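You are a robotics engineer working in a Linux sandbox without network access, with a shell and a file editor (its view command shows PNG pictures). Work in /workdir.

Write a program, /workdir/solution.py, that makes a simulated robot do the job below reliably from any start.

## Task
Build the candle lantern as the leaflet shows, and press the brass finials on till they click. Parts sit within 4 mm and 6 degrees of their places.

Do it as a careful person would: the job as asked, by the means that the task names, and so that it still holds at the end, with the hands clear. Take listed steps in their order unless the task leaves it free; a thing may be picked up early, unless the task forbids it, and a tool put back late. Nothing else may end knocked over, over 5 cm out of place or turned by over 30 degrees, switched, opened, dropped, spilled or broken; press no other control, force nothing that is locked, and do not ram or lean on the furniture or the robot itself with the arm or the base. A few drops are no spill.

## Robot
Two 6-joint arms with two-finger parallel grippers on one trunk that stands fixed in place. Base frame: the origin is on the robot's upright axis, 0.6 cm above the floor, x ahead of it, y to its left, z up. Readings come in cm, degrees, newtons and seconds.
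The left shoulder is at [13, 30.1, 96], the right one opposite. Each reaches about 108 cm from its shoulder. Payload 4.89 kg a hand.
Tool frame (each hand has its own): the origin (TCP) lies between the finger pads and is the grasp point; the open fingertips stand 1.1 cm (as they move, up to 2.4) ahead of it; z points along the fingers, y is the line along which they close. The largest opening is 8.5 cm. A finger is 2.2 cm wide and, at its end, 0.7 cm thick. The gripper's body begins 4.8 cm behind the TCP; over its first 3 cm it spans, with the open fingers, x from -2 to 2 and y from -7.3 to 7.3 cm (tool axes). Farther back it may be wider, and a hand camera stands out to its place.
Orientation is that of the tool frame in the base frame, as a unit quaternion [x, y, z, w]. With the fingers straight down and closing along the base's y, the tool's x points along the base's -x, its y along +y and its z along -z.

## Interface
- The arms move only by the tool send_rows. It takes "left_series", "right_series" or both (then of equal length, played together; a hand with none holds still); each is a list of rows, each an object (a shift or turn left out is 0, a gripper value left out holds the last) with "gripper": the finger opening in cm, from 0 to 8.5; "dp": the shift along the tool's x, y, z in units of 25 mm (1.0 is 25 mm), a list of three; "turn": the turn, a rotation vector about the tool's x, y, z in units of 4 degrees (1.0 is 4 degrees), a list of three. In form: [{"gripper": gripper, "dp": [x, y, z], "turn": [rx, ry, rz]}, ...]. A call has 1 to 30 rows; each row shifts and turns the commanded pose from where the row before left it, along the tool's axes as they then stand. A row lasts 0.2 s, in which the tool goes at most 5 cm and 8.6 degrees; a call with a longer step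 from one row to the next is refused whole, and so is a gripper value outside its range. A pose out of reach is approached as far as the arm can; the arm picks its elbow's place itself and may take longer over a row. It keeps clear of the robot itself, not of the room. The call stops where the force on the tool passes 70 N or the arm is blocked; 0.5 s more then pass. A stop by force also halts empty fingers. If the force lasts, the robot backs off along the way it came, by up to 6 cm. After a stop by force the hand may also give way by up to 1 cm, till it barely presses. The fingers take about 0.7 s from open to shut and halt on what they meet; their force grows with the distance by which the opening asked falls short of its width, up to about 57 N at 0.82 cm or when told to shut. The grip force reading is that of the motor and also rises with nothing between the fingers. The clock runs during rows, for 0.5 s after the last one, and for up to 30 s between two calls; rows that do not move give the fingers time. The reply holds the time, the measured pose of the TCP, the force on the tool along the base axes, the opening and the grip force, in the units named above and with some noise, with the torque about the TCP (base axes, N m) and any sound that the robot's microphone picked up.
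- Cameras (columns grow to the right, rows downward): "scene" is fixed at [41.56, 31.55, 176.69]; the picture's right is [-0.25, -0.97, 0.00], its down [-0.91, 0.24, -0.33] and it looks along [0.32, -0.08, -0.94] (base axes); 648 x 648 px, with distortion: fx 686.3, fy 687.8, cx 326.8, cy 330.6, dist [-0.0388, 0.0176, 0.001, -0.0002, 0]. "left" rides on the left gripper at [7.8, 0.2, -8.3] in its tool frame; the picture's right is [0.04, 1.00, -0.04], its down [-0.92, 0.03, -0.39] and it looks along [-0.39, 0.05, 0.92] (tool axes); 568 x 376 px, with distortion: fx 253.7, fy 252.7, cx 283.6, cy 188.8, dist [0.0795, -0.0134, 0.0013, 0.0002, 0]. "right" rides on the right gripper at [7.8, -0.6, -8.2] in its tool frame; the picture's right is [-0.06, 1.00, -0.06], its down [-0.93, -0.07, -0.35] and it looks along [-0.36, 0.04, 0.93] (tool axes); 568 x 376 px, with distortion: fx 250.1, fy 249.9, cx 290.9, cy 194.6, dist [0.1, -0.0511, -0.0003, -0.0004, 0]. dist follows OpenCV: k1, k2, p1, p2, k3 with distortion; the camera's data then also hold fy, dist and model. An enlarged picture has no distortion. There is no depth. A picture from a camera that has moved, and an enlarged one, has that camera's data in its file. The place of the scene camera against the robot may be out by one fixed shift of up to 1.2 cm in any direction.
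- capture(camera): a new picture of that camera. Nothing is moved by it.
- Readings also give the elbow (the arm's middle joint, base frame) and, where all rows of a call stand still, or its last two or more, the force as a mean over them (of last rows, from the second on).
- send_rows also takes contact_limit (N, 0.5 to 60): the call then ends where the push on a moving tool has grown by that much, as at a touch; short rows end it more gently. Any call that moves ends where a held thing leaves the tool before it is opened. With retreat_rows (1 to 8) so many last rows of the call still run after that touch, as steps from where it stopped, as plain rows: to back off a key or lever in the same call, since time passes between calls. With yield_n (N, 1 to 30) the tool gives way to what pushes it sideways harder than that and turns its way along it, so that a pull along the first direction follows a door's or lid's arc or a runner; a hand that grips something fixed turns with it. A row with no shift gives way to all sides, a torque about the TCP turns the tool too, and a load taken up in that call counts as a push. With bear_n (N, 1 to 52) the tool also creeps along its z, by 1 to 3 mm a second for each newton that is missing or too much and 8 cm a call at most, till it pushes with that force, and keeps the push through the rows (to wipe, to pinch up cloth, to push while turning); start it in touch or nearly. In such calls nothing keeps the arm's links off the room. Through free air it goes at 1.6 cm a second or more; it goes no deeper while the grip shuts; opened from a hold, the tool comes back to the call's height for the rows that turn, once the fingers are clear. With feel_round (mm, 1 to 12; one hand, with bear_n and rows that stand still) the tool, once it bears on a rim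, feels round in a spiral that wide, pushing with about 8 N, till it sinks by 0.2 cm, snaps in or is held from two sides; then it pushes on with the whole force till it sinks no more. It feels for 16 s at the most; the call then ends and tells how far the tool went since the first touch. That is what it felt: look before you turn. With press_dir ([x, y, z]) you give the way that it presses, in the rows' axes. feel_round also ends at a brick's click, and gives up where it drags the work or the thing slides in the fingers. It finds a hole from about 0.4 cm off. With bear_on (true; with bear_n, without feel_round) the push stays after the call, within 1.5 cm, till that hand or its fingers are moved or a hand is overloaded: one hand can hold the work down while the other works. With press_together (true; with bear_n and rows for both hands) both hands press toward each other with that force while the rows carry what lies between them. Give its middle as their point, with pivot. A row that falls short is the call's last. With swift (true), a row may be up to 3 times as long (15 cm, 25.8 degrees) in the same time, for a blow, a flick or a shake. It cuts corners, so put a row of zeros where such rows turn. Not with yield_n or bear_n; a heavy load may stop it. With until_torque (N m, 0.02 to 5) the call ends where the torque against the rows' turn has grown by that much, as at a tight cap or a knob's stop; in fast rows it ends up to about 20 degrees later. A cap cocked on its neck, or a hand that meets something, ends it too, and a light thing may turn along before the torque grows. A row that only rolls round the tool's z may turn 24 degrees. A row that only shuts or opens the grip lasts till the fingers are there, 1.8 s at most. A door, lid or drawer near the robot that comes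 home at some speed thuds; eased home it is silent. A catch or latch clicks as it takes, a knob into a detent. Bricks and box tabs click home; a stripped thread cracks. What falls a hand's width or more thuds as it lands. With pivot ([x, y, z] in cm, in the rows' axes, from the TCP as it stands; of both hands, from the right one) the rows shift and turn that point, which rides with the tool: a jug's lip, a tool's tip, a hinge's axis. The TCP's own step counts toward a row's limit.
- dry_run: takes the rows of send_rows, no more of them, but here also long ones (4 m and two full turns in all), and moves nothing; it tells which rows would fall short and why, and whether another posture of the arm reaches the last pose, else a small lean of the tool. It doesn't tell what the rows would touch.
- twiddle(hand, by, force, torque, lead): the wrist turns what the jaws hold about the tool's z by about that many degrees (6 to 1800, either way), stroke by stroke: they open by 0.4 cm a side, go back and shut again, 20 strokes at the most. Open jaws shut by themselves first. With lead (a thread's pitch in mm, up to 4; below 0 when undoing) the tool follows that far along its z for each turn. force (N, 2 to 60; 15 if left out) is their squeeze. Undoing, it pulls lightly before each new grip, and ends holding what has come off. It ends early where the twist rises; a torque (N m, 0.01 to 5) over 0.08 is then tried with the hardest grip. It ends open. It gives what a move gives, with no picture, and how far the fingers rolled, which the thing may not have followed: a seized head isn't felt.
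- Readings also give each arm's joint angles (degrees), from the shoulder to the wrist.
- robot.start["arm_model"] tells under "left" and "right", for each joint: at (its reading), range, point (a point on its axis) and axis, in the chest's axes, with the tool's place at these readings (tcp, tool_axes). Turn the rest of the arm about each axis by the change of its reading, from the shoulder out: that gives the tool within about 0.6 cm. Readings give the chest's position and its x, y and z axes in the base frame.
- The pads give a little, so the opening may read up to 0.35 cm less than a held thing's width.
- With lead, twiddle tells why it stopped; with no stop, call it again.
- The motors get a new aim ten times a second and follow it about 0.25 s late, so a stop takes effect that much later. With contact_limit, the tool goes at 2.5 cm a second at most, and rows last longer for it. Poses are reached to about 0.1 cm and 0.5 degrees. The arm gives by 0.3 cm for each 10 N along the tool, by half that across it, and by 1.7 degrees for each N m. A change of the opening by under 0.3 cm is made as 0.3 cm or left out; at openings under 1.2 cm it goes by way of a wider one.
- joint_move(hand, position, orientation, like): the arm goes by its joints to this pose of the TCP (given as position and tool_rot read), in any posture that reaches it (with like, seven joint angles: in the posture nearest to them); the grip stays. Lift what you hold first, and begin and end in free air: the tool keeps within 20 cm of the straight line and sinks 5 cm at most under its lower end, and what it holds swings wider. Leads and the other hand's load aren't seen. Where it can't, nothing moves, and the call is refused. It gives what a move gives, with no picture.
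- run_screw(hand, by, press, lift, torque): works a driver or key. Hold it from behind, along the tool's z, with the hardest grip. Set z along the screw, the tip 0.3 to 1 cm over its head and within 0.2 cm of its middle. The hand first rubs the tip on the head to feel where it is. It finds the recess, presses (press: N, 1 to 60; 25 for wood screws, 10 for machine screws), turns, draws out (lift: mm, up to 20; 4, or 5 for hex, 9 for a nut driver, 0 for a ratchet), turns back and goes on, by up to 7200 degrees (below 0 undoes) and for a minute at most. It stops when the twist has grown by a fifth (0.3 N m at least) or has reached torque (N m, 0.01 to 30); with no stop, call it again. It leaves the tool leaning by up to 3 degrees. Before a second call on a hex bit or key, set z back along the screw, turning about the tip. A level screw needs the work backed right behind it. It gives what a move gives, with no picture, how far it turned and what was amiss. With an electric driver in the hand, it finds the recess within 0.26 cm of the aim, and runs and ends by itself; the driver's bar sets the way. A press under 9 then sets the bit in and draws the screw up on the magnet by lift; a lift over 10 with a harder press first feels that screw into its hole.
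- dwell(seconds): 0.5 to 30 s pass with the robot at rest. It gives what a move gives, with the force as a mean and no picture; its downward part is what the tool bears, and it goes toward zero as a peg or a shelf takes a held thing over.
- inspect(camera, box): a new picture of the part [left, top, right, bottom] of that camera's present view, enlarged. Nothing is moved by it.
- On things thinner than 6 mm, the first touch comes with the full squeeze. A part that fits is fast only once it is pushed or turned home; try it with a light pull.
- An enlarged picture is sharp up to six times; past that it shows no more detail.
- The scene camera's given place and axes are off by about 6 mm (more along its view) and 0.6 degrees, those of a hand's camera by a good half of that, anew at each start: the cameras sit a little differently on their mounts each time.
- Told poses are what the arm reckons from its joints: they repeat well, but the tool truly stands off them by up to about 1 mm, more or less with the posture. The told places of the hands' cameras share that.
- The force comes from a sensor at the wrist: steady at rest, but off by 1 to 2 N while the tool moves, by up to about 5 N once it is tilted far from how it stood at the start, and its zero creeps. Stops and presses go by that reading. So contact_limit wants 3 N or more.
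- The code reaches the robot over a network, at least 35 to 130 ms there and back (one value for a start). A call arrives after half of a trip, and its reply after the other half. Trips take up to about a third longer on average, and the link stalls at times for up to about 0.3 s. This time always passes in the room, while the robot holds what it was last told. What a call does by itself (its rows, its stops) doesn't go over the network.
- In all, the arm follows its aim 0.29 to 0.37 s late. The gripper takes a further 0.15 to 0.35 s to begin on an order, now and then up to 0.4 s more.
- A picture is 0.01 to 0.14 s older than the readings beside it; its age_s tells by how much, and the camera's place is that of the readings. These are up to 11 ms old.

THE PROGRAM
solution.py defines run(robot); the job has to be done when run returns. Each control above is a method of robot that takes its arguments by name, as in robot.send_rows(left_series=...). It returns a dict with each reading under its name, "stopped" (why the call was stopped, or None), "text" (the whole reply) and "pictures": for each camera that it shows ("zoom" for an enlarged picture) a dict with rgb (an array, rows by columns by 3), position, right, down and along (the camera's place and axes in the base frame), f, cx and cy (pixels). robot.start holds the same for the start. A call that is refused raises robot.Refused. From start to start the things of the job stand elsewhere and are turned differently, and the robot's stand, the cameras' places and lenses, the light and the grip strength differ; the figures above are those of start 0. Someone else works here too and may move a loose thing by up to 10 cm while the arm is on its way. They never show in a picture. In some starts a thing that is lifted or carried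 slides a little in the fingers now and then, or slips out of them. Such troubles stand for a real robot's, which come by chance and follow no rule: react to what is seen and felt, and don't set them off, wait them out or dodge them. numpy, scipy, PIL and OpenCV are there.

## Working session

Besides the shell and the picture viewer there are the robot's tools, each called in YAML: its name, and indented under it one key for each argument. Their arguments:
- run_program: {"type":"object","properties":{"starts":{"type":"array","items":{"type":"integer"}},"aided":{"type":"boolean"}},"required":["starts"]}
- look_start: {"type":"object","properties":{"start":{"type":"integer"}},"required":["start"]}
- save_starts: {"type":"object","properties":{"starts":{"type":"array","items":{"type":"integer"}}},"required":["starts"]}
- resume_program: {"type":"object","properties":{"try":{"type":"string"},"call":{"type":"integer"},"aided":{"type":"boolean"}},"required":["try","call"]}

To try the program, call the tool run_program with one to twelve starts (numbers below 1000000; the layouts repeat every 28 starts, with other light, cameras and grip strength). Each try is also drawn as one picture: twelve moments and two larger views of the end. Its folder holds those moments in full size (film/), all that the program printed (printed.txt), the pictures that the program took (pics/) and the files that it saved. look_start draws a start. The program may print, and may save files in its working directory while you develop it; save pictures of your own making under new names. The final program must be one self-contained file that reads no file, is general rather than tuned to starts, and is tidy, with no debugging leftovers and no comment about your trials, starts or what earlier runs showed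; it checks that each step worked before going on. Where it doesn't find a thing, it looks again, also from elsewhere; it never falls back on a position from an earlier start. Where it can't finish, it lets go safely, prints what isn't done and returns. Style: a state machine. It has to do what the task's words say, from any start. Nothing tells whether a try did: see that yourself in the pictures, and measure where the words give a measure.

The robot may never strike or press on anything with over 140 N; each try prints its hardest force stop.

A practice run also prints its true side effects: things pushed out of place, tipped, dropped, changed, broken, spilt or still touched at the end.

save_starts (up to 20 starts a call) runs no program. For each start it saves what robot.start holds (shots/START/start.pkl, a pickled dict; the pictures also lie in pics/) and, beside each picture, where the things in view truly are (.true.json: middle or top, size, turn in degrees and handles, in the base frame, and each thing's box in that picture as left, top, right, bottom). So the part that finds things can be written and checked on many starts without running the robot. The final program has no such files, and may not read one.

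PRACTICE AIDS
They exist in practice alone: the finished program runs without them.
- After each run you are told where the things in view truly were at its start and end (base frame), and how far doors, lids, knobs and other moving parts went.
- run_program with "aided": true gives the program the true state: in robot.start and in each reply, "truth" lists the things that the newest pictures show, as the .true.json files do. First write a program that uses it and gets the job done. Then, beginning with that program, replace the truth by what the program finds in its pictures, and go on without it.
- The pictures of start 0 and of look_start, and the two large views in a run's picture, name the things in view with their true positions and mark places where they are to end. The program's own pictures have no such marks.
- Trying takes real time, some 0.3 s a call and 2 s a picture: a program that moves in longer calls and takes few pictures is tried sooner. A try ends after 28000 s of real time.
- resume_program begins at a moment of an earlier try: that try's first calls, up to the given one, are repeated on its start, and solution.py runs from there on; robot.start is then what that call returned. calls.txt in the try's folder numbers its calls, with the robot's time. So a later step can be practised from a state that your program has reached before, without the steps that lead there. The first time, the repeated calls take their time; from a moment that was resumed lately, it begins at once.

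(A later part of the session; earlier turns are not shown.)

run_program:
  starts: [12,17,6]

```text
start 12: the program ran to its end; ended at 1128 s after 586 calls; force stops 0; side effects: none; picture: runs/018_start12/film.png
truly, at the start (base frame, cm): grooved post middle [92.5, 42.1, 84.0], turned 177.0 degrees; grooved post middle [91.9, 36.5, 84.0], turned 84.0 degrees; grooved post middle [86.5, 42.7, 84.0], turned 84.0 degrees; grooved post middle [85.9, 37.1, 84.0], turned 80.0 degrees; teal slat middle [77.0, 40.9, 79.7], turned 84.0 degrees; teal slat middle [89.0, -13.7, 79.7], turned 84.0 degrees; teal slat middle [79.5, -12.7, 79.7], turned 84.0 degrees; teal slat middle [80.2, 40.6, 79.7], turned 84.0 degrees; red slat middle [85.8, -13.4, 79.7], turned 84.0 degrees; red slat middle [82.7, -13.0, 79.7], turned -96.0 degrees; red slat middle [76.3, -12.4, 79.7], turned 84.0 degrees; red slat middle [73.2, -12.0, 79.7], turned -96.0 degrees; pillar candle middle [87.9, 26.7, 81.2], turned 73.0 degrees; lantern top middle [73.6, 0.7, 81.9], turned -100.0 degrees; brass finial middle [87.5, 47.3, 78.6], turned -152.0 degrees; brass finial middle [78.0, 26.5, 78.8], turned -86.0 degrees
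truly, at the end (base frame, cm): grooved post middle [91.3, 18.9, 84.2], turned 174.0 degrees; grooved post middle [90.3, 9.2, 84.2], turned 84.0 degrees; grooved post middle [81.6, 19.8, 84.2], turned 84.0 degrees; grooved post middle [80.7, 10.2, 84.2], turned 84.0 degrees; teal slat middle [90.8, 14.0, 82.0], turned 84.0 degrees; teal slat middle [81.1, 15.0, 82.0], turned 85.0 degrees; teal slat middle [86.5, 19.3, 82.0], turned 174.0 degrees; teal slat middle [85.5, 9.7, 82.0], turned -6.0 degrees; red slat middle [81.1, 15.0, 86.2], turned 84.0 degrees; red slat middle [86.5, 19.3, 86.2], turned -6.0 degrees; red slat middle [85.5, 9.7, 86.2], turned 174.0 degrees; red slat middle [90.8, 14.0, 86.2], turned -96.0 degrees; pillar candle middle [86.0, 14.6, 83.5], turned 63.0 degrees; lantern top middle [86.0, 14.6, 91.8], turned -96.0 degrees; brass finial middle [80.7, 10.2, 90.6], turned -129.0 degrees; brass finial middle [91.3, 18.9, 90.6], turned -92.0 degrees
tiers [ 0.045 -0.085]
51 put: the post did not go in
92 put: the post did not go in
155 pick: the part slipped out of the fingers
302 pick: the finial is not where it was
396 carry: the part slipped out of the fingers
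462 plan: there is no way to bring a finial to its place
482 plan: there is no way to bring a finial to its place
502 plan: there is no way to bring a finial to its place
530 pick: the fingers touched something on their way to the finial
The lantern is built, and all four finials clicked.
t 1128 n 586 cpu 216

start 17: the program ran to its end; ended at 873 s after 450 calls; force stops 0; side effects: none; picture: runs/018_start17/film.png
truly, at the start (base frame, cm): grooved post middle [81.1, 59.4, 83.8], turned 10.0 degrees; grooved post middle [81.8, 53.8, 83.8], turned -174.0 degrees; grooved post middle [74.9, 58.6, 83.8], turned 97.0 degrees; grooved post middle [75.7, 53.0, 83.8], turned 97.0 degrees; red slat middle [76.0, -0.3, 79.4], turned -76.0 degrees; red slat middle [81.2, 2.0, 79.4], turned 97.0 degrees; red slat middle [84.4, 2.5, 79.4], turned -83.0 degrees; red slat middle [63.7, 55.8, 79.4], turned 109.0 degrees; teal slat middle [90.8, 3.3, 79.4], turned 97.0 degrees; teal slat middle [78.0, 1.6, 79.4], turned -83.0 degrees; teal slat middle [67.7, 56.6, 79.4], turned -70.0 degrees; teal slat middle [87.6, 2.9, 79.4], turned 97.0 degrees; pillar candle middle [83.6, 42.7, 81.0], turned -25.0 degrees; lantern top middle [69.7, 15.6, 81.7], turned 71.0 degrees; brass finial middle [73.8, 62.3, 78.3], turned 43.0 degrees; brass finial middle [70.7, 27.4, 78.3], turned -33.0 degrees
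truly, at the end (base frame, cm): grooved post middle [85.5, 36.2, 84.0], turned 7.0 degrees; grooved post middle [75.7, 34.9, 84.0], turned 97.0 degrees; grooved post middle [77.0, 25.1, 84.0], turned 98.0 degrees; grooved post middle [86.8, 26.4, 84.0], turned 97.0 degrees; red slat middle [76.3, 30.0, 81.7], turned -83.0 degrees; red slat middle [86.2, 31.3, 81.7], turned 97.0 degrees; red slat middle [81.9, 25.8, 81.7], turned 7.0 degrees; red slat middle [80.6, 35.6, 81.7], turned 8.0 degrees; teal slat middle [76.3, 30.0, 86.1], turned 98.0 degrees; teal slat middle [86.2, 31.3, 86.1], turned -82.0 degrees; teal slat middle [81.9, 25.7, 86.1], turned -172.0 degrees; teal slat middle [80.6, 35.6, 86.1], turned -172.0 degrees; pillar candle middle [81.3, 30.6, 83.3], turned 0.0 degrees; lantern top middle [81.3, 30.7, 91.8], turned -83.0 degrees; brass finial middle [75.7, 34.9, 90.5], turned -135.0 degrees; brass finial middle [85.5, 36.2, 90.5], turned 61.0 degrees
tiers [-0.047  0.045]
82 put: the post did not go in
92 put: the post did not go in
314 pick: the finial is not where it was
The lantern is built, and all four finials clicked.
t 873 n 450 cpu 143

start 6: the program ran to its end; ended at 888 s after 456 calls; force stops 0; side effects: none; picture: runs/018_start6/film.png
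truly, at the start (base frame, cm): grooved post middle [88.3, 50.3, 82.7], turned 91.0 degrees; grooved post middle [88.4, 44.7, 82.7], turned 91.0 degrees; grooved post middle [82.2, 50.2, 82.7], turned 91.0 degrees; grooved post middle [82.3, 44.6, 82.7], turned 91.0 degrees; red slat middle [91.7, -5.8, 78.4], turned 91.0 degrees; red slat middle [72.9, 47.2, 78.4], turned 91.0 degrees; red slat middle [85.3, -6.0, 78.4], turned -89.0 degrees; red slat middle [75.7, -6.1, 78.4], turned 91.0 degrees; teal slat middle [88.5, -5.9, 78.4], turned 91.0 degrees; teal slat middle [82.1, -6.0, 78.4], turned -89.0 degrees; teal slat middle [78.9, -6.1, 78.4], turned 91.0 degrees; teal slat middle [76.1, 47.3, 78.4], turned 91.0 degrees; pillar candle middle [66.9, 48.0, 80.0], turned -166.0 degrees; lantern top middle [72.3, 6.9, 80.6], turned 22.0 degrees; brass finial middle [92.9, 42.7, 77.3], turned -51.0 degrees; brass finial middle [79.8, 33.4, 77.3], turned 126.0 degrees
truly, at the end (base frame, cm): grooved post middle [90.2, 17.3, 82.9], turned 91.0 degrees; grooved post middle [80.4, 17.1, 82.9], turned 91.0 degrees; grooved post middle [80.2, 26.9, 82.9], turned 91.0 degrees; grooved post middle [90.0, 27.1, 82.9], turned 91.0 degrees; red slat middle [80.3, 22.0, 80.7], turned -89.0 degrees; red slat middle [85.3, 17.2, 80.7], turned 1.0 degrees; red slat middle [85.1, 26.9, 80.7], turned 1.0 degrees; red slat middle [90.1, 22.1, 80.7], turned 91.0 degrees; teal slat middle [80.3, 22.0, 85.0], turned -89.0 degrees; teal slat middle [85.0, 26.9, 85.0], turned 1.0 degrees; teal slat middle [85.3, 17.2, 85.0], turned -179.0 degrees; teal slat middle [90.1, 22.2, 85.0], turned -89.0 degrees; pillar candle middle [85.2, 22.1, 82.2], turned 179.0 degrees; lantern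 top middle [85.2, 22.1, 90.6], turned -89.0 degrees; brass finial middle [80.4, 17.1, 89.4], turned -157.0 degrees; brass finial middle [80.2, 26.9, 89.4], turned -111.0 degrees
tiers [-0.056  0.049]
250 carry: the part slipped out of the fingers
The lantern is built, and all four finials clicked.
t 888 n 456 cpu 135
```

```bash
cd /workdir && wc -l src/*.py && ls && ls runs* 2>/dev/null | tail -30
```

```text
   111 src/00_head.py
    16 src/05_dev.py
   244 src/10_shapes.py
   156 src/20_arm.py
   257 src/30_fit.py
   242 src/40_cell.py
   157 src/50_setup.py
   348 src/60_survey.py
   311 src/70_plan.py
   311 src/80_steps.py
   323 src/90_job.py
  2476 total
dev.py
ed.py
mont.py
ortho.py
pics
py
rect.py
runs
shots
solution.py
src
src_ctx3
src_ctx4
start0
tmp
010_start17
010_start57
011_start0
012_start0
013_start0
013_start1
013_start10
013_start16
013_start3
013_start5
014_start1
014_start13
014_start14
014_start15
014_start2
014_start3
014_start6
014_start8
015_start3
016_start1
016_start13
016_start14
016_start15
016_start2
016_start6
016_start8
017_start0
018_start12
018_start17
018_start6
```

```bash
cd /workdir && cat src/00_head.py src/05_dev.py src/10_shapes.py src/20_arm.py
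```

```text
"""Builds the candle lantern of the leaflet: posts, candle, two tiers of slats, top, finials.

Lengths are in cm, angles in degrees, poses are 4 x 4 matrices in the robot's base frame.
"""
import collections
import contextlib
import copy
import enum
import functools
import itertools
import math

import cv2
import numpy as np
from numpy.linalg import inv
from scipy import ndimage
from scipy.spatial import ConvexHull
from scipy.spatial.transform import Rotation

HANDS = ("left", "right")
SLATS = ("teal", "red")
ROUND = ("candle", "finial")
NAMES = dict(base="base", post="post", candle="candle", teal="teal slat", red="red slat", top="top", finial="finial")
MAT_THICKNESS = 1.1
EX, EY, EZ = np.eye(3)


# ---------------------------------------------------------------- poses

def unit(v):
    v = np.asarray(v, float)
    return v / np.maximum(np.linalg.norm(v, axis=-1, keepdims=True), 1e-12)


def rot(axis, degrees):
    return cv2.Rodrigues(unit(axis) * math.radians(degrees))[0]


def rotvec(R):
    """The rotation vector of R, in degrees."""
    return Rotation.from_matrix(R).as_rotvec(degrees=True)


def from_rotvec(v):
    return cv2.Rodrigues(np.radians(np.asarray(v, float)))[0]


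def pose(p=(0, 0, 0), R=None):
    T = np.eye(4)
    T[:3, 3] = p
    if R is not None:
        T[:3, :3] = R
    return T


def apply(T, points):
    return np.asarray(points) @ T[:3, :3].T + T[:3, 3]


def shifted(T, by):
    return pose(T[:3, 3] + by, T[:3, :3])


def angle_between(a, b):
    return math.degrees(math.acos(np.clip(unit(a) @ unit(b), -1, 1)))


def turn_onto(a, b):
    """The smallest rotation that takes direction a to direction b."""
    axis = np.cross(a, b)
    if np.linalg.norm(axis) < 1e-9:
        axis = np.cross(a, [0.36, 0.48, 0.8])
    return rot(axis, angle_between(a, b))


def heading(v):
    return math.degrees(math.atan2(v[1], v[0]))


def wrap(degrees, period=360):
    return (degrees + period / 2) % period - period / 2


def gap(A, B):
    """Distance and angle between two poses."""
    cos = (np.trace(A[:3, :3].T @ B[:3, :3]) - 1) / 2
    return float(np.linalg.norm(A[:3, 3] - B[:3, 3])), math.degrees(math.acos(np.clip(cos, -1, 1)))


def alike(A, B, distance, angle):
    return bool(np.less(gap(A, B), (distance, angle)).all())


def blend(A, B, t):
    return pose(A[:3, 3] + (B[:3, 3] - A[:3, 3]) * t, A[:3, :3] @ from_rotvec(rotvec(A[:3, :3].T @ B[:3, :3]) * t))


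def line(A, B, step=4.0, turn=8.0):
    """Evenly spaced poses from A (left out) to B."""
    n = max(1, math.ceil(max(np.divide(gap(A, B), (step, turn)))))
    return [blend(A, B, t) for t in np.arange(1, n + 1) / n]


def tool_down(yaw=0.0, lean=0.0, toward=0.0):
    """Tool axes with the fingers down, rolled by yaw, then leant so that they point toward a heading."""
    return rot(rot(EZ, toward) @ -EY, lean) @ rot(EZ, yaw) @ np.diag([-1.0, 1.0, -1.0])


class Setback(Exception):
    """A step did not work out; the state machine decides what comes next."""

import pickle, time, traceback, sys  #DEV
class LOG:  #DEV
    lines, views, t, n, cell = [], [], 0.0, 0, None  #DEV
    def say(*a):  #DEV
        LOG.lines.append('%d %.0f ' % (LOG.n, LOG.t) + ' '.join(str(np.round(x, 2).tolist()) if isinstance(x, (float, np.floating, np.ndarray, tuple)) else str(x) for x in a))  #DEV
    def call(arm, rows, options):  #DEV
        LOG.t, LOG.n = arm.reply['time_s'], LOG.n + 1  #DEV
        extra = {k: v for k, v in arm.reply.items() if not k.startswith(('left', 'right', 'chest', 'stopped ', 'hardest', 'stops')) and k not in ('text', 'pictures', 'time_s') and v}  #DEV
        LOG.say('   >', arm.name, len(rows), options or '', arm.at[:3, 3], 'w', float(arm.width), 'F', arm.force.round(1), str(extra or '').replace('the force on the tool changed by as much as was asked', 'TOUCH')[:110])  #DEV
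    def view(cell, v):  #DEV
        LOG.n += 1  #DEV
        LOG.views.append((LOG.n, v.camera, cv2.imencode('.png', v.rgb)[1], v.f, v.centre, v.told, v.T.copy(), v.mat_tint, {n: (a.at.copy(), a.joints.copy(), a.width) for n, a in cell.arms.items()}, [[(t.kind, t.T.copy(), t.rest and tuple(t.rest)) for t in g] for g in (cell.fixtures, cell.built, cell.loose)]))  #DEV
    def save(cell):  #DEV
        open('log.txt', 'w').write('\n'.join(LOG.lines) + '\n')  #DEV
        pickle.dump(dict(views=LOG.views, start=dict(cell.robot.start), scale=cell.kit.scale, mat=cell.mat, corrections=cell.corrections, tints=cell.mat_tints, fields=[f.__dict__ for f in cell.fields], ground=[g.solid.vertices for g in cell.ground]), open('log.pkl', 'wb'))  #DEV
def sixD(T): return np.r_[T[:3, 3], rotvec(T[:3, :3])]  #DEV

# ---------------------------------------------------------------- shapes

class Solid:
    """A union of convex pieces, with what is needed to see it and to keep clear of it.

    pieces are (corner points, colour); marks are (closed outline, normal) of holes in a face.
    """

    def __init__(self, pieces, marks=(), spacing=0.3):
        hulls = [ConvexHull(points) for points, _ in pieces]
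        self.corners = [h.points[h.vertices] for h in hulls]
        self.colours = [colour for _, colour in pieces]
        self.planes = [h.equations[np.unique(h.equations.round(3) + 0.0, axis=0, return_index=True)[1]]
                       for h in hulls]
        self.centres = np.array([(c.min(0) + c.max(0)) / 2 for c in self.corners])
        self.radii = np.array([np.linalg.norm(c - m, axis=1).max() for c, m in zip(self.corners, self.centres)])
        self.vertices = np.vstack(self.corners)
        self.centre = (self.vertices.min(0) + self.vertices.max(0)) / 2
        self.radius = float(np.linalg.norm(self.vertices - self.centre, axis=1).max())
        edges = [self.exposed(self.edge_samples(h, spacing), k) for k, h in enumerate(hulls)]
        for outline, normal in marks:
            edges += [self.along(a, b, normal, normal, spacing / 2, True)
                      for a, b in zip(outline, np.roll(outline, 1, axis=0))]
        self.edges = np.vstack(edges)
        skin = [self.exposed(self.skin_samples(h, spacing), k) for k, h in enumerate(hulls)]
        self.skin_colour = np.repeat(self.colours, [len(s) for s in skin])
        self.skin = np.vstack(skin)

    @staticmethod
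    def along(a, b, n1, n2, spacing, sharp):
        """Rows of point, direction, both face normals and sharpness along the edge from a to b."""
        n = max(1, round(np.linalg.norm(b - a) / spacing))
        points = a + np.outer((np.arange(n) + 0.5) / n, b - a)
        return np.hstack([points, np.tile(np.r_[unit(b - a), n1, n2, sharp], (n, 1))])

    def edge_samples(self, hull, spacing):
        rows = []
        for i, neighbours in enumerate(hull.neighbors):
            for corner, j in enumerate(neighbours):
                n1, n2 = hull.equations[i, :3], hull.equations[j, :3]
                if i < j and n1 @ n2 < 0.9995:
                    a, b = hull.points[np.delete(hull.simplices[i], corner)]
                    rows.append(self.along(a, b, n1, n2, spacing, n1 @ n2 < 0.7))
        return np.vstack(rows)

    @staticmethod
    def skin_samples(hull, spacing):
        """Rows of point and normal, spread evenly over the surface."""
        a, b, c = hull.points[hull.simplices].transpose(1, 0, 2)
        area = np.cumsum(np.linalg.norm(np.cross(b - a, c - a), axis=1) / 2)
        k = np.arange(math.ceil(area[-1] / spacing ** 2))
        face = np.searchsorted(area, (k + 0.5) / len(k) * area[-1])
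        uv = (0.5 + np.outer(k, [0.7548777, 0.5698403])) % 1
        uv = np.where(uv.sum(1, keepdims=True) > 1, 1 - uv, uv)
        return np.hstack([a[face] + uv[:, :1] * (b - a)[face] + uv[:, 1:] * (c - a)[face], hull.equations[face, :3]])

    def exposed(self, rows, own):
        keep = np.ones(len(rows), bool)
        for k, planes in enumerate(self.planes):
            if k != own:
                keep &= (rows[:, :3] @ planes[:, :3].T + planes[:, 3]).max(1) > 0.005
        return rows[keep]

    def distance(self, points, within):
        """A lower bound on each point's distance, good up to its given range."""
        result = np.full(len(points), np.inf)
        near = np.linalg.norm(points[:, None] - self.centres, axis=2) - self.radii < np.reshape(within, (-1, 1))
        for k in np.flatnonzero(near.any(0)):
            rows, planes = near[:, k], self.planes[k]
            result[rows] = np.minimum(result[rows], (points[rows] @ planes[:, :3].T + planes[:, 3]).max(1))
        return result

    def hides(self, points, eye, grow):
        """Which points the solid, grown by so much, hides from the eye."""
        rays = unit(eye - points)
        to = self.centres - points[:, None]
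        near = (to ** 2).sum(2) - np.einsum("nkd,nd->nk", to, rays) ** 2 < (self.radii + 0.5) ** 2
        hidden = np.zeros(len(points), bool)
        for k in np.flatnonzero(near.any(0)):
            rows = near[:, k]
            enter, leave = self.crossing(k, points[rows], rays[rows], grow)
            hidden[rows] |= (enter < leave) & (leave < np.linalg.norm(eye - points[rows], axis=1))
        return hidden

    def crossing(self, piece, starts, rays, grow=0.0):
        """How far along each ray it enters and leaves a piece."""
        planes = self.planes[piece]
        height = starts @ planes[:, :3].T + planes[:, 3] - grow
        slope = rays @ planes[:, :3].T
        slope[abs(slope) < 1e-9] = 1e-9
        at = -height / slope
        return np.where(slope < 0, at, 0).max(-1), np.where(slope > 0, at, np.inf).min(-1)


def block(x, y, z):
    return np.array(list(itertools.product(x, y, z)), float)


def square(half, z, x=0.0, y=0.0):
    return np.array([[x + a * half, y + b * half, z] for a, b in QUADRANTS])


def circle(radius, z, sides=24, x=0.0, y=0.0):
    a = np.arange(sides) * 2 * np.pi / sides
    radius *= 2 / (1 + math.cos(math.pi / sides))
    return np.column_stack([x + radius * np.cos(a), y + radius * np.sin(a), np.full(sides, z)])


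def turned(profile, sides=24):
    return np.vstack([circle(r, z, sides) for r, z in profile])


def rod(a, b, radius, sides=10):
    a, b = np.asarray(a, float), np.asarray(b, float)
    return apply(pose(a, turn_onto(EZ, b - a)), turned([(radius, 0), (radius, np.linalg.norm(b - a))], sides))


QUADRANTS = ((1, 1), (1, -1), (-1, -1), (-1, 1))


class Kit:
    """The lantern's parts. Their proportions are fixed; their common scale is measured at the start.

    Origins: the base's is on its upper face, a post's on its shoulder, a slat's in its middle
    (x along it, y through it), and the others' under their feet. The top's handle runs along x.
    """

    SIZES = dict(pitch=5.055, base_half=6.985, base_height=2.3, socket=0.79, ring_out=2.825, ring_in=2.475,
                 ring_height=0.8, post_half=1.172, post_height=8.93, core=0.7, groove=0.33, flare=0.19,
                 tenon=0.75, tenon_length=1.7, peg=0.385, peg_length=1.87, rack_height=2.1,
                 rack_long=5.6, rack_wide=5.27, slat_half=4.305,
                 slat_rise=2.19, slat_thick=0.285, waist=1.42, notch_in=2.34, notch_out=2.92, candle_radius=2.41,
                 candle_height=7.55, top_half=6.7, top_thick=0.92, window=3.51, hole=0.44, handle_height=6.32,
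                 handle_radius=0.71, handle_half=2.53, stem=0.867, stem_height=0.93, head=1.0,
                 finial_height=2.465, bore=0.416)

    def __init__(self, scale=1.0):
        self.scale = scale
        for name, size in self.SIZES.items():
            setattr(self, name, size * scale)
        self.solids = dict(base=self.base(), post=self.post(), candle=self.candle(), teal=self.slat("teal"),
                           red=self.slat("red"), top=self.top(), finial=self.finial(), rack=self.rack())

    def rack(self):
        return Solid([(block((-self.rack_long, self.rack_long), (-self.rack_wide, self.rack_wide),
                             (0, self.rack_height)), "pine")], spacing=0.4)

    def base(self):
        plate = np.vstack([square(self.base_half, 0), square(self.base_half, -self.base_height)])
        ring = turned([(self.ring_out, -0.1), (self.ring_out, self.ring_height)], 40)
        marks = [(square(self.socket, 0, a * self.pitch, b * self.pitch), EZ) for a, b in QUADRANTS]
        return Solid([(plate, "wood"), (ring, "")], marks + [(circle(self.ring_in, self.ring_height, 40), EZ)], 0.4)

    def post(self):
        half, top, tip, bevel = self.post_half, self.post_height, self.post_height + self.peg_length, self.flare
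        rib = np.vstack([block((self.groove, half), (self.groove, half), (0, top - 2 * bevel)),
                         block((self.groove + bevel, half), (self.groove + bevel, half), (top,))])
        tenon = np.vstack([square(self.tenon, 0), square(self.tenon, 1.6 * bevel - self.tenon_length),
                           square(self.tenon - bevel, -self.tenon_length)])
        peg = turned([(self.peg, top - 0.1), (self.peg, tip - 1.3 * bevel), (self.peg - bevel, tip)], 16)
        return Solid([(rib * (a, b, 1), "grey") for a, b in QUADRANTS]
                     + [(np.vstack([square(self.core, 0), square(self.core, top)]), "grey"), (tenon, ""), (peg, "")])

    def slat(self, colour):
        half, rise, bevel, faces = self.slat_half, self.slat_rise, self.flare, (-self.slat_thick, self.slat_thick)
        ear = np.vstack([block((x,), faces, (-z, z)) for x, z in (
            (self.notch_in, self.waist), (self.notch_out, rise), (half - bevel, rise), (half, rise - bevel))])
        waist = block((-self.notch_out, self.notch_out), faces, (-self.waist, self.waist))
        return Solid([(ear, colour), (ear * (-1, 1, 1), colour), (waist, colour)], spacing=0.2)

    def candle(self):
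        r, h = self.candle_radius, self.candle_height
        return Solid([(turned([(r - 0.13, 0), (r, 0.2), (r, h - 0.15), (r - 0.1, h)], 48), "wax")])

    def top(self):
        out, inner, z = self.top_half, self.window, (0, self.top_thick)
        rise, r, half, bend = self.handle_height, self.handle_radius, self.handle_half, 2.3 * self.scale
        arch = [(self.pitch, 0, 0.5)] + [(self.pitch - bend + bend * math.cos(a), 0, rise - bend + bend * math.sin(a))
                                         for a in np.linspace(0, math.pi / 2, 5)]
        side = [(block((-out, out), (inner, out), z), "wood"), (block((inner, out), (-inner - 1, inner + 1), z), "wood")]
        side += [(rod(a, b, 0.28 * self.scale), "") for a, b in zip(arch, arch[1:])]
        grip = turned([(r - 0.15, -half), (r, 0.3 - half), (r, half - 0.3), (r - 0.15, half)], 16)[:, ::-1] + rise * EZ
        marks = [(circle(self.hole, self.top_thick, 16, a * self.pitch, b * self.pitch), EZ) for a, b in QUADRANTS]
        return Solid(side + [(points * (-1, -1, 1), colour) for points, colour in side] + [(grip, "wood")], marks, 0.4)

    def finial(self):
        r, h = self.head, self.finial_height
        stem = turned([(self.stem, 0), (self.stem, self.stem_height)], 20)
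        head = turned([(self.stem, self.stem_height), (r, 0.54 * h), (r, 0.73 * h), (0.76 * r, 0.91 * h),
                       (0.4 * r, 0.985 * h), (0.1 * r, h)], 20)
        return Solid([(stem, "brass"), (head, "brass")], [(circle(self.bore, 0, 12), -EZ)], 0.15)


PAD_LENGTH, PAD_HALF, PAD_THICK = 3.75, 1.1, 0.7
PALM = 4.8


def fingertip(width):
    """How far the fingertips stand ahead of the TCP at this opening."""
    return 2.4 - 5.7 + math.sqrt(5.7 ** 2 - (width / 2 - 0.57) ** 2)


@functools.cache
def pads(width):
    """The finger pads, as the hand's own camera sees them."""
    tip, y = fingertip(width), (width / 2, width / 2 + PAD_THICK)
    pad = np.vstack([block((-PAD_HALF, PAD_HALF), y, (tip - PAD_LENGTH,))]
                    + [block(np.array([-1, 1]) * (PAD_HALF - 0.5 + 0.5 * math.cos(a)), y, (tip - 0.5 + 0.5 * math.sin(a),))
                       for a in np.linspace(0, math.pi / 2, 4)])
    return Solid([(pad, ""), (pad * (1, -1, 1), "")], spacing=0.15)


@functools.cache
def fingers(width):
    """Pads, fingers, linkage, palm and plug at this opening, in the tool frame."""
    tip, y = fingertip(width), width / 2
    root, joint = tip - PAD_LENGTH, 5.7 + min(width, 4) * 0.2
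    side = [block((-PAD_HALF, PAD_HALF), (y, y + PAD_THICK), (root, tip)),
            block((-0.75, 0.75), (y + 0.5, y + 1.35), (root - 0.5, tip - 0.65)),
            np.vstack([block((-1.95, 1.95), (y + 0.1, y + 1.35), (root - 0.2, root - 1.3)),
                       block((-1.95, 1.95), (0.6, 2.0), (-8.4,))]),
            np.vstack([block((-1.35, 1.35), (y + 1.2,), (root - 0.3,)),
                       block((-1.35, 1.35), (y + 3.1,), (root - 1.05,)),
                       block((-1.35, 1.35), (joint - 2, joint + 0.7), (tip - 8.8 - 0.15 * width, tip - 9.7 - 0.15 * width))])]
    palm = np.vstack([block((-1.6, 1.6), (-2.1, 2.1), (-PALM,)), block((-2, 2), (-4.2, 4.2), (-7.8,)),
                      block((-3.4, 3.4), (-4.2, 4.2), (-10.5,))])
    plug = block((-5.8, -3.2), (-2, 2), (-12.5, -8.0))
    return Solid([(p * (1, s, 1), "") for p in side for s in (1, -1)] + [(palm, ""), (plug, "")], spacing=0.6)


class Thing:
    """A solid at a pose; fuzz is how far it may stand out beyond that, rest how it lies on the desk."""

    def __init__(self, solid, T, kind="", fuzz=0.0, rest=None):
        self.solid, self.T, self.kind, self.fuzz, self.rest = solid, T, kind, fuzz, rest

    @property
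    def middle(self):
        return apply(self.T, self.solid.centre)

    def at(self, T):
        return Thing(self.solid, T, self.kind, self.fuzz, self.rest)


# ---------------------------------------------------------------- arms

class Kinematics:
    """Closed-form kinematics of one arm, elbow up, with the link lengths of its arm_model."""

    def __init__(self, model, chest):
        points = np.array(model["point"]) + chest
        self.origin = points[0]
        self.side = 1.0 if model["axis"][0][2] < 0 else -1.0
        across, fifth = np.array(model["axis"][1]), np.array(model["axis"][5])
        points[6] = points[5] + fifth * ((points[6] - points[5]) @ fifth)
        flat = points - np.outer(points @ across, across)
        self.offset = float((points[6] - points[0]) @ across)
        self.upper, self.fore, self.wrist = (float(np.linalg.norm(flat[b] - flat[a]))
                                             for a, b in ((1, 3), (3, 4), (4, 6)))
        self.tool = float(np.linalg.norm(np.array(model["tcp"]) + chest - points[6]))
        self.limits = np.delete(np.array(model["range"], float), 2, axis=0)

    def solve(self, T, bend):
        """For tool poses T: the joint angles, and the level shift that leaves the elbow bent by so much."""
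        (xx, xy, xz), _, (zx, zy, zz), _ = np.moveaxis(T[..., :3, :], (-1, -2), (0, 1))
        wx, wy, wz = np.moveaxis(T[..., :3, 3] - self.tool * T[..., :3, 2] - self.origin, -1, 0)
        phi = np.arctan2(wy, wx) - np.arcsin((self.offset / np.hypot(wx, wy)).clip(-1, 1))
        c, s = np.cos(phi), np.sin(phi)
        zu, zv, xu, xv = zx * c + zy * s, zy * c - zx * s, xx * c + xy * s, xy * c - xx * s
        pitch = np.arctan2(zu, -zz)
        au, az = np.cos(pitch), np.sin(pitch)
        pu, pz = wx * c + wy * s - self.wrist * au, wz - self.wrist * az
        squares, product = self.upper ** 2 + self.fore ** 2, 2 * self.upper * self.fore
        elbow = np.arccos(((pu * pu + pz * pz - squares) / product).clip(-1, 1))
        lift = np.arctan2(pu, pz) - np.arctan2(self.fore * np.sin(elbow), self.upper + self.fore * np.cos(elbow))
        roll = np.arctan2(az * zv * xu + (au * zz - az * zu) * xv - au * zv * xz, -(au * xu + az * xz))
        q = np.stack([-self.side * phi, lift, elbow, lift + elbow + pitch,
                      np.pi / 2 + self.side * np.arcsin(zv.clip(-1, 1)), self.side * roll], -1)
        excess = pu - np.sqrt((squares + product * math.cos(math.radians(bend)) - pz * pz).clip(0))
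        return np.degrees(q), -np.stack([c, s, 0 * c], -1) * excess.clip(0)[..., None]

    def joints(self, T):
        return self.solve(T, 0)[0]

    def allows(self, q, margin=1.5, bend=7.0):
        """Whether joint angles keep off the joints' limits and off the postures in which the arm locks."""
        inside = ((q > self.limits[:, 0] + margin) & (q < self.limits[:, 1] - margin)).all(-1)
        lift, fore = np.radians(q[..., 1]), np.radians(q[..., 1] + q[..., 2])
        out = self.upper * np.sin(lift) + self.fore * np.sin(fore) + self.wrist * np.cos(np.radians(q[..., 3]) - fore)
        folded = 148 + 12 * np.sin(np.radians(q[..., 5] - 57)) ** 2 - 0.5 * (q[..., 3] - 240).clip(0)  # hand meets arm
        return (inside & (q[..., 2] > bend) & (out > 8 + margin)
                & (q[..., 4] > 14 + margin) & (q[..., 4] < folded - 1 - margin / 2))

    def strain(self, T):
        """How awkward tool poses are: 0 where they are easy, infinite where nothing is left for corrections."""
        q = self.joints(T)
        cost = (0.5 * (34 - q[..., 2]).clip(0) + 0.5 * (abs(q[..., 4] - 90) - 45).clip(0)
                + 0.02 * abs(q[..., 5]) + 0.5 * (q[..., 1] + q[..., 2] - q[..., 3] - 30).clip(0))
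        return np.where(self.allows(q, 6, 17), cost, np.inf)

    def nearest(self, T):
        """The pose itself, or the same drawn in toward the shoulder till it is within reach."""
        return shifted(T, self.solve(T, 12)[1])

    def frames(self, q):
        """The tool pose, and the points from the shoulder to the wrist's middle, at joint angles q."""
        phi, lift, fore = np.radians([-self.side * q[0], q[1], q[1] + q[2]])
        pitch, swing = math.radians(q[3]) - fore, math.radians(self.side * (q[4] - 90))
        u, v = np.array([math.cos(phi), math.sin(phi), 0]), np.array([-math.sin(phi), math.cos(phi), 0])
        elbow = self.origin + self.upper * (math.sin(lift) * u + math.cos(lift) * EZ)
        knuckle = elbow + self.fore * (math.sin(fore) * u + math.cos(fore) * EZ)
        a = math.cos(pitch) * u + math.sin(pitch) * EZ
        aside = self.offset * v
        middle = knuckle + aside + self.wrist * a
        z = math.cos(swing) * (math.sin(pitch) * u - math.cos(pitch) * EZ) + math.sin(swing) * v
        x = rot(-z, self.side * q[5]) @ -a
        T = pose(middle + self.tool * z, np.column_stack([x, np.cross(z, x), z]))
        return T, np.array([self.origin + aside, elbow + aside, elbow, knuckle, knuckle + aside, middle])


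class Arm:
    """One arm: turns tool poses into rows and checks that they were reached."""

    def __init__(self, robot, name):
        self.robot, self.name = robot, name
        self.kin = Kinematics(robot.start["arm_model"][name], np.array(robot.start["chest position"]))
        self.load = None  # the part in the fingers, in the tool's frame
        self.clicks = 0
        self.note(robot.start)
        self.aim = self.at.copy()
        self.opening = min(self.width, 8.5)

    def note(self, reply):
        self.reply = reply
        self.at = pose(reply[self.name + "_position"],
                       Rotation.from_quat(reply[self.name + "_tool_rot"]).as_matrix())
        self.width = reply[self.name + "_width"]
        self.joints = np.delete(reply[self.name + "_joint angles"], 2)
        self.force = np.array(reply.get(self.name + "_mean force", reply[self.name + "_force"]))
        self.clicks += any(sound in str(reply.get("heard")) for sound in ("snap", "click"))

    def send(self, rows, **options):
        try:
            self.note(self.robot.send_rows(**{self.name + "_series": rows}, **options))
        except self.robot.Refused as refusal:
            raise Setback(f"a move of the {self.name} arm was refused: {refusal}") from refusal
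        LOG.call(self, rows, options)  #DEV
        stopped = self.reply["stopped"]
        if self.load and ("left the tool" in str(stopped) or self.width < self.opening + 0.12):
            self.load, self.aim = None, self.at.copy()
            raise Setback("the part slipped out of the fingers")
        return stopped

    def follow(self, path, opening=None, from_row=0, **options):
        """Runs through the poses of path. Returns why it stopped early, or None."""
        rows, here = [], self.aim
        for T in path:
            step = inv(here) @ T
            rows.append({"dp": (step[:3, 3] / 2.5).round(6).tolist(),
                         "turn": (rotvec(step[:3, :3]) / 4).round(6).tolist()})
            here = T
        if opening is not None:
            self.opening = rows[from_row]["gripper"] = float(np.clip(opening, 0, 8.5))
        for first in range(0, len(rows), 30):
            stopped = self.send(rows[first:first + 30], **options)
            if stopped:
                self.aim = self.at.copy()
                return stopped
            self.aim = path[min(first + 30, len(path)) - 1].copy()
            dist, angle = gap(self.aim, self.at)
            if not options and (dist > 2.0 or angle > 6):
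                self.aim = self.at.copy()
                raise Setback(f"the {self.name} arm fell short by {dist:.1f} cm and {angle:.0f} degrees")
        return None

    def swing(self, A, B, pull=0.0):
        """Poses from A to B that turn the tool as the joints allow, bowed toward the shoulder by pull."""
        qa, qb = self.kin.joints(np.array([A, B]))
        path = [A]
        for t in np.linspace(0, 1, 3 + round(gap(A, B)[0] / 2 + pull + abs(qa - qb).max() / 3))[1:-1]:
            p = A[:3, 3] + (B[:3, 3] - A[:3, 3]) * t
            p += pull * math.sin(math.pi * t) * unit((self.kin.origin - p) * (1, 1, 0))
            path.append(self.kin.nearest(pose(p, self.kin.frames(qa + (qb - qa) * t)[0][:3, :3])))
        return thinned(path + [B])

    def climb(self, A, rise):
        """Poses from A (included) upward: straight, as far as the reach allows."""
        return [A] + [self.kin.nearest(shifted(A, z * EZ)) for z in np.linspace(0, rise, math.ceil(rise) + 1)[1:]]

    def grip(self, opening):
        self.follow([self.aim], opening)
        return self.width


def thinned(path, step=4.4, turn=7.8):
    """Poses along a path (its first left out), evenly spaced so that each row keeps within its limits."""
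    rows = np.cumsum([0] + [max(np.divide(gap(A, B), (step, turn))) + 1e-6 for A, B in zip(path, path[1:])])
    places = np.interp(np.linspace(0, rows[-1], math.ceil(rows[-1]) + 1)[1:-1], rows, np.arange(len(path)))
    return [blend(path[int(place)], path[int(place) + 1], place % 1) for place in places] + path[-1:]
```

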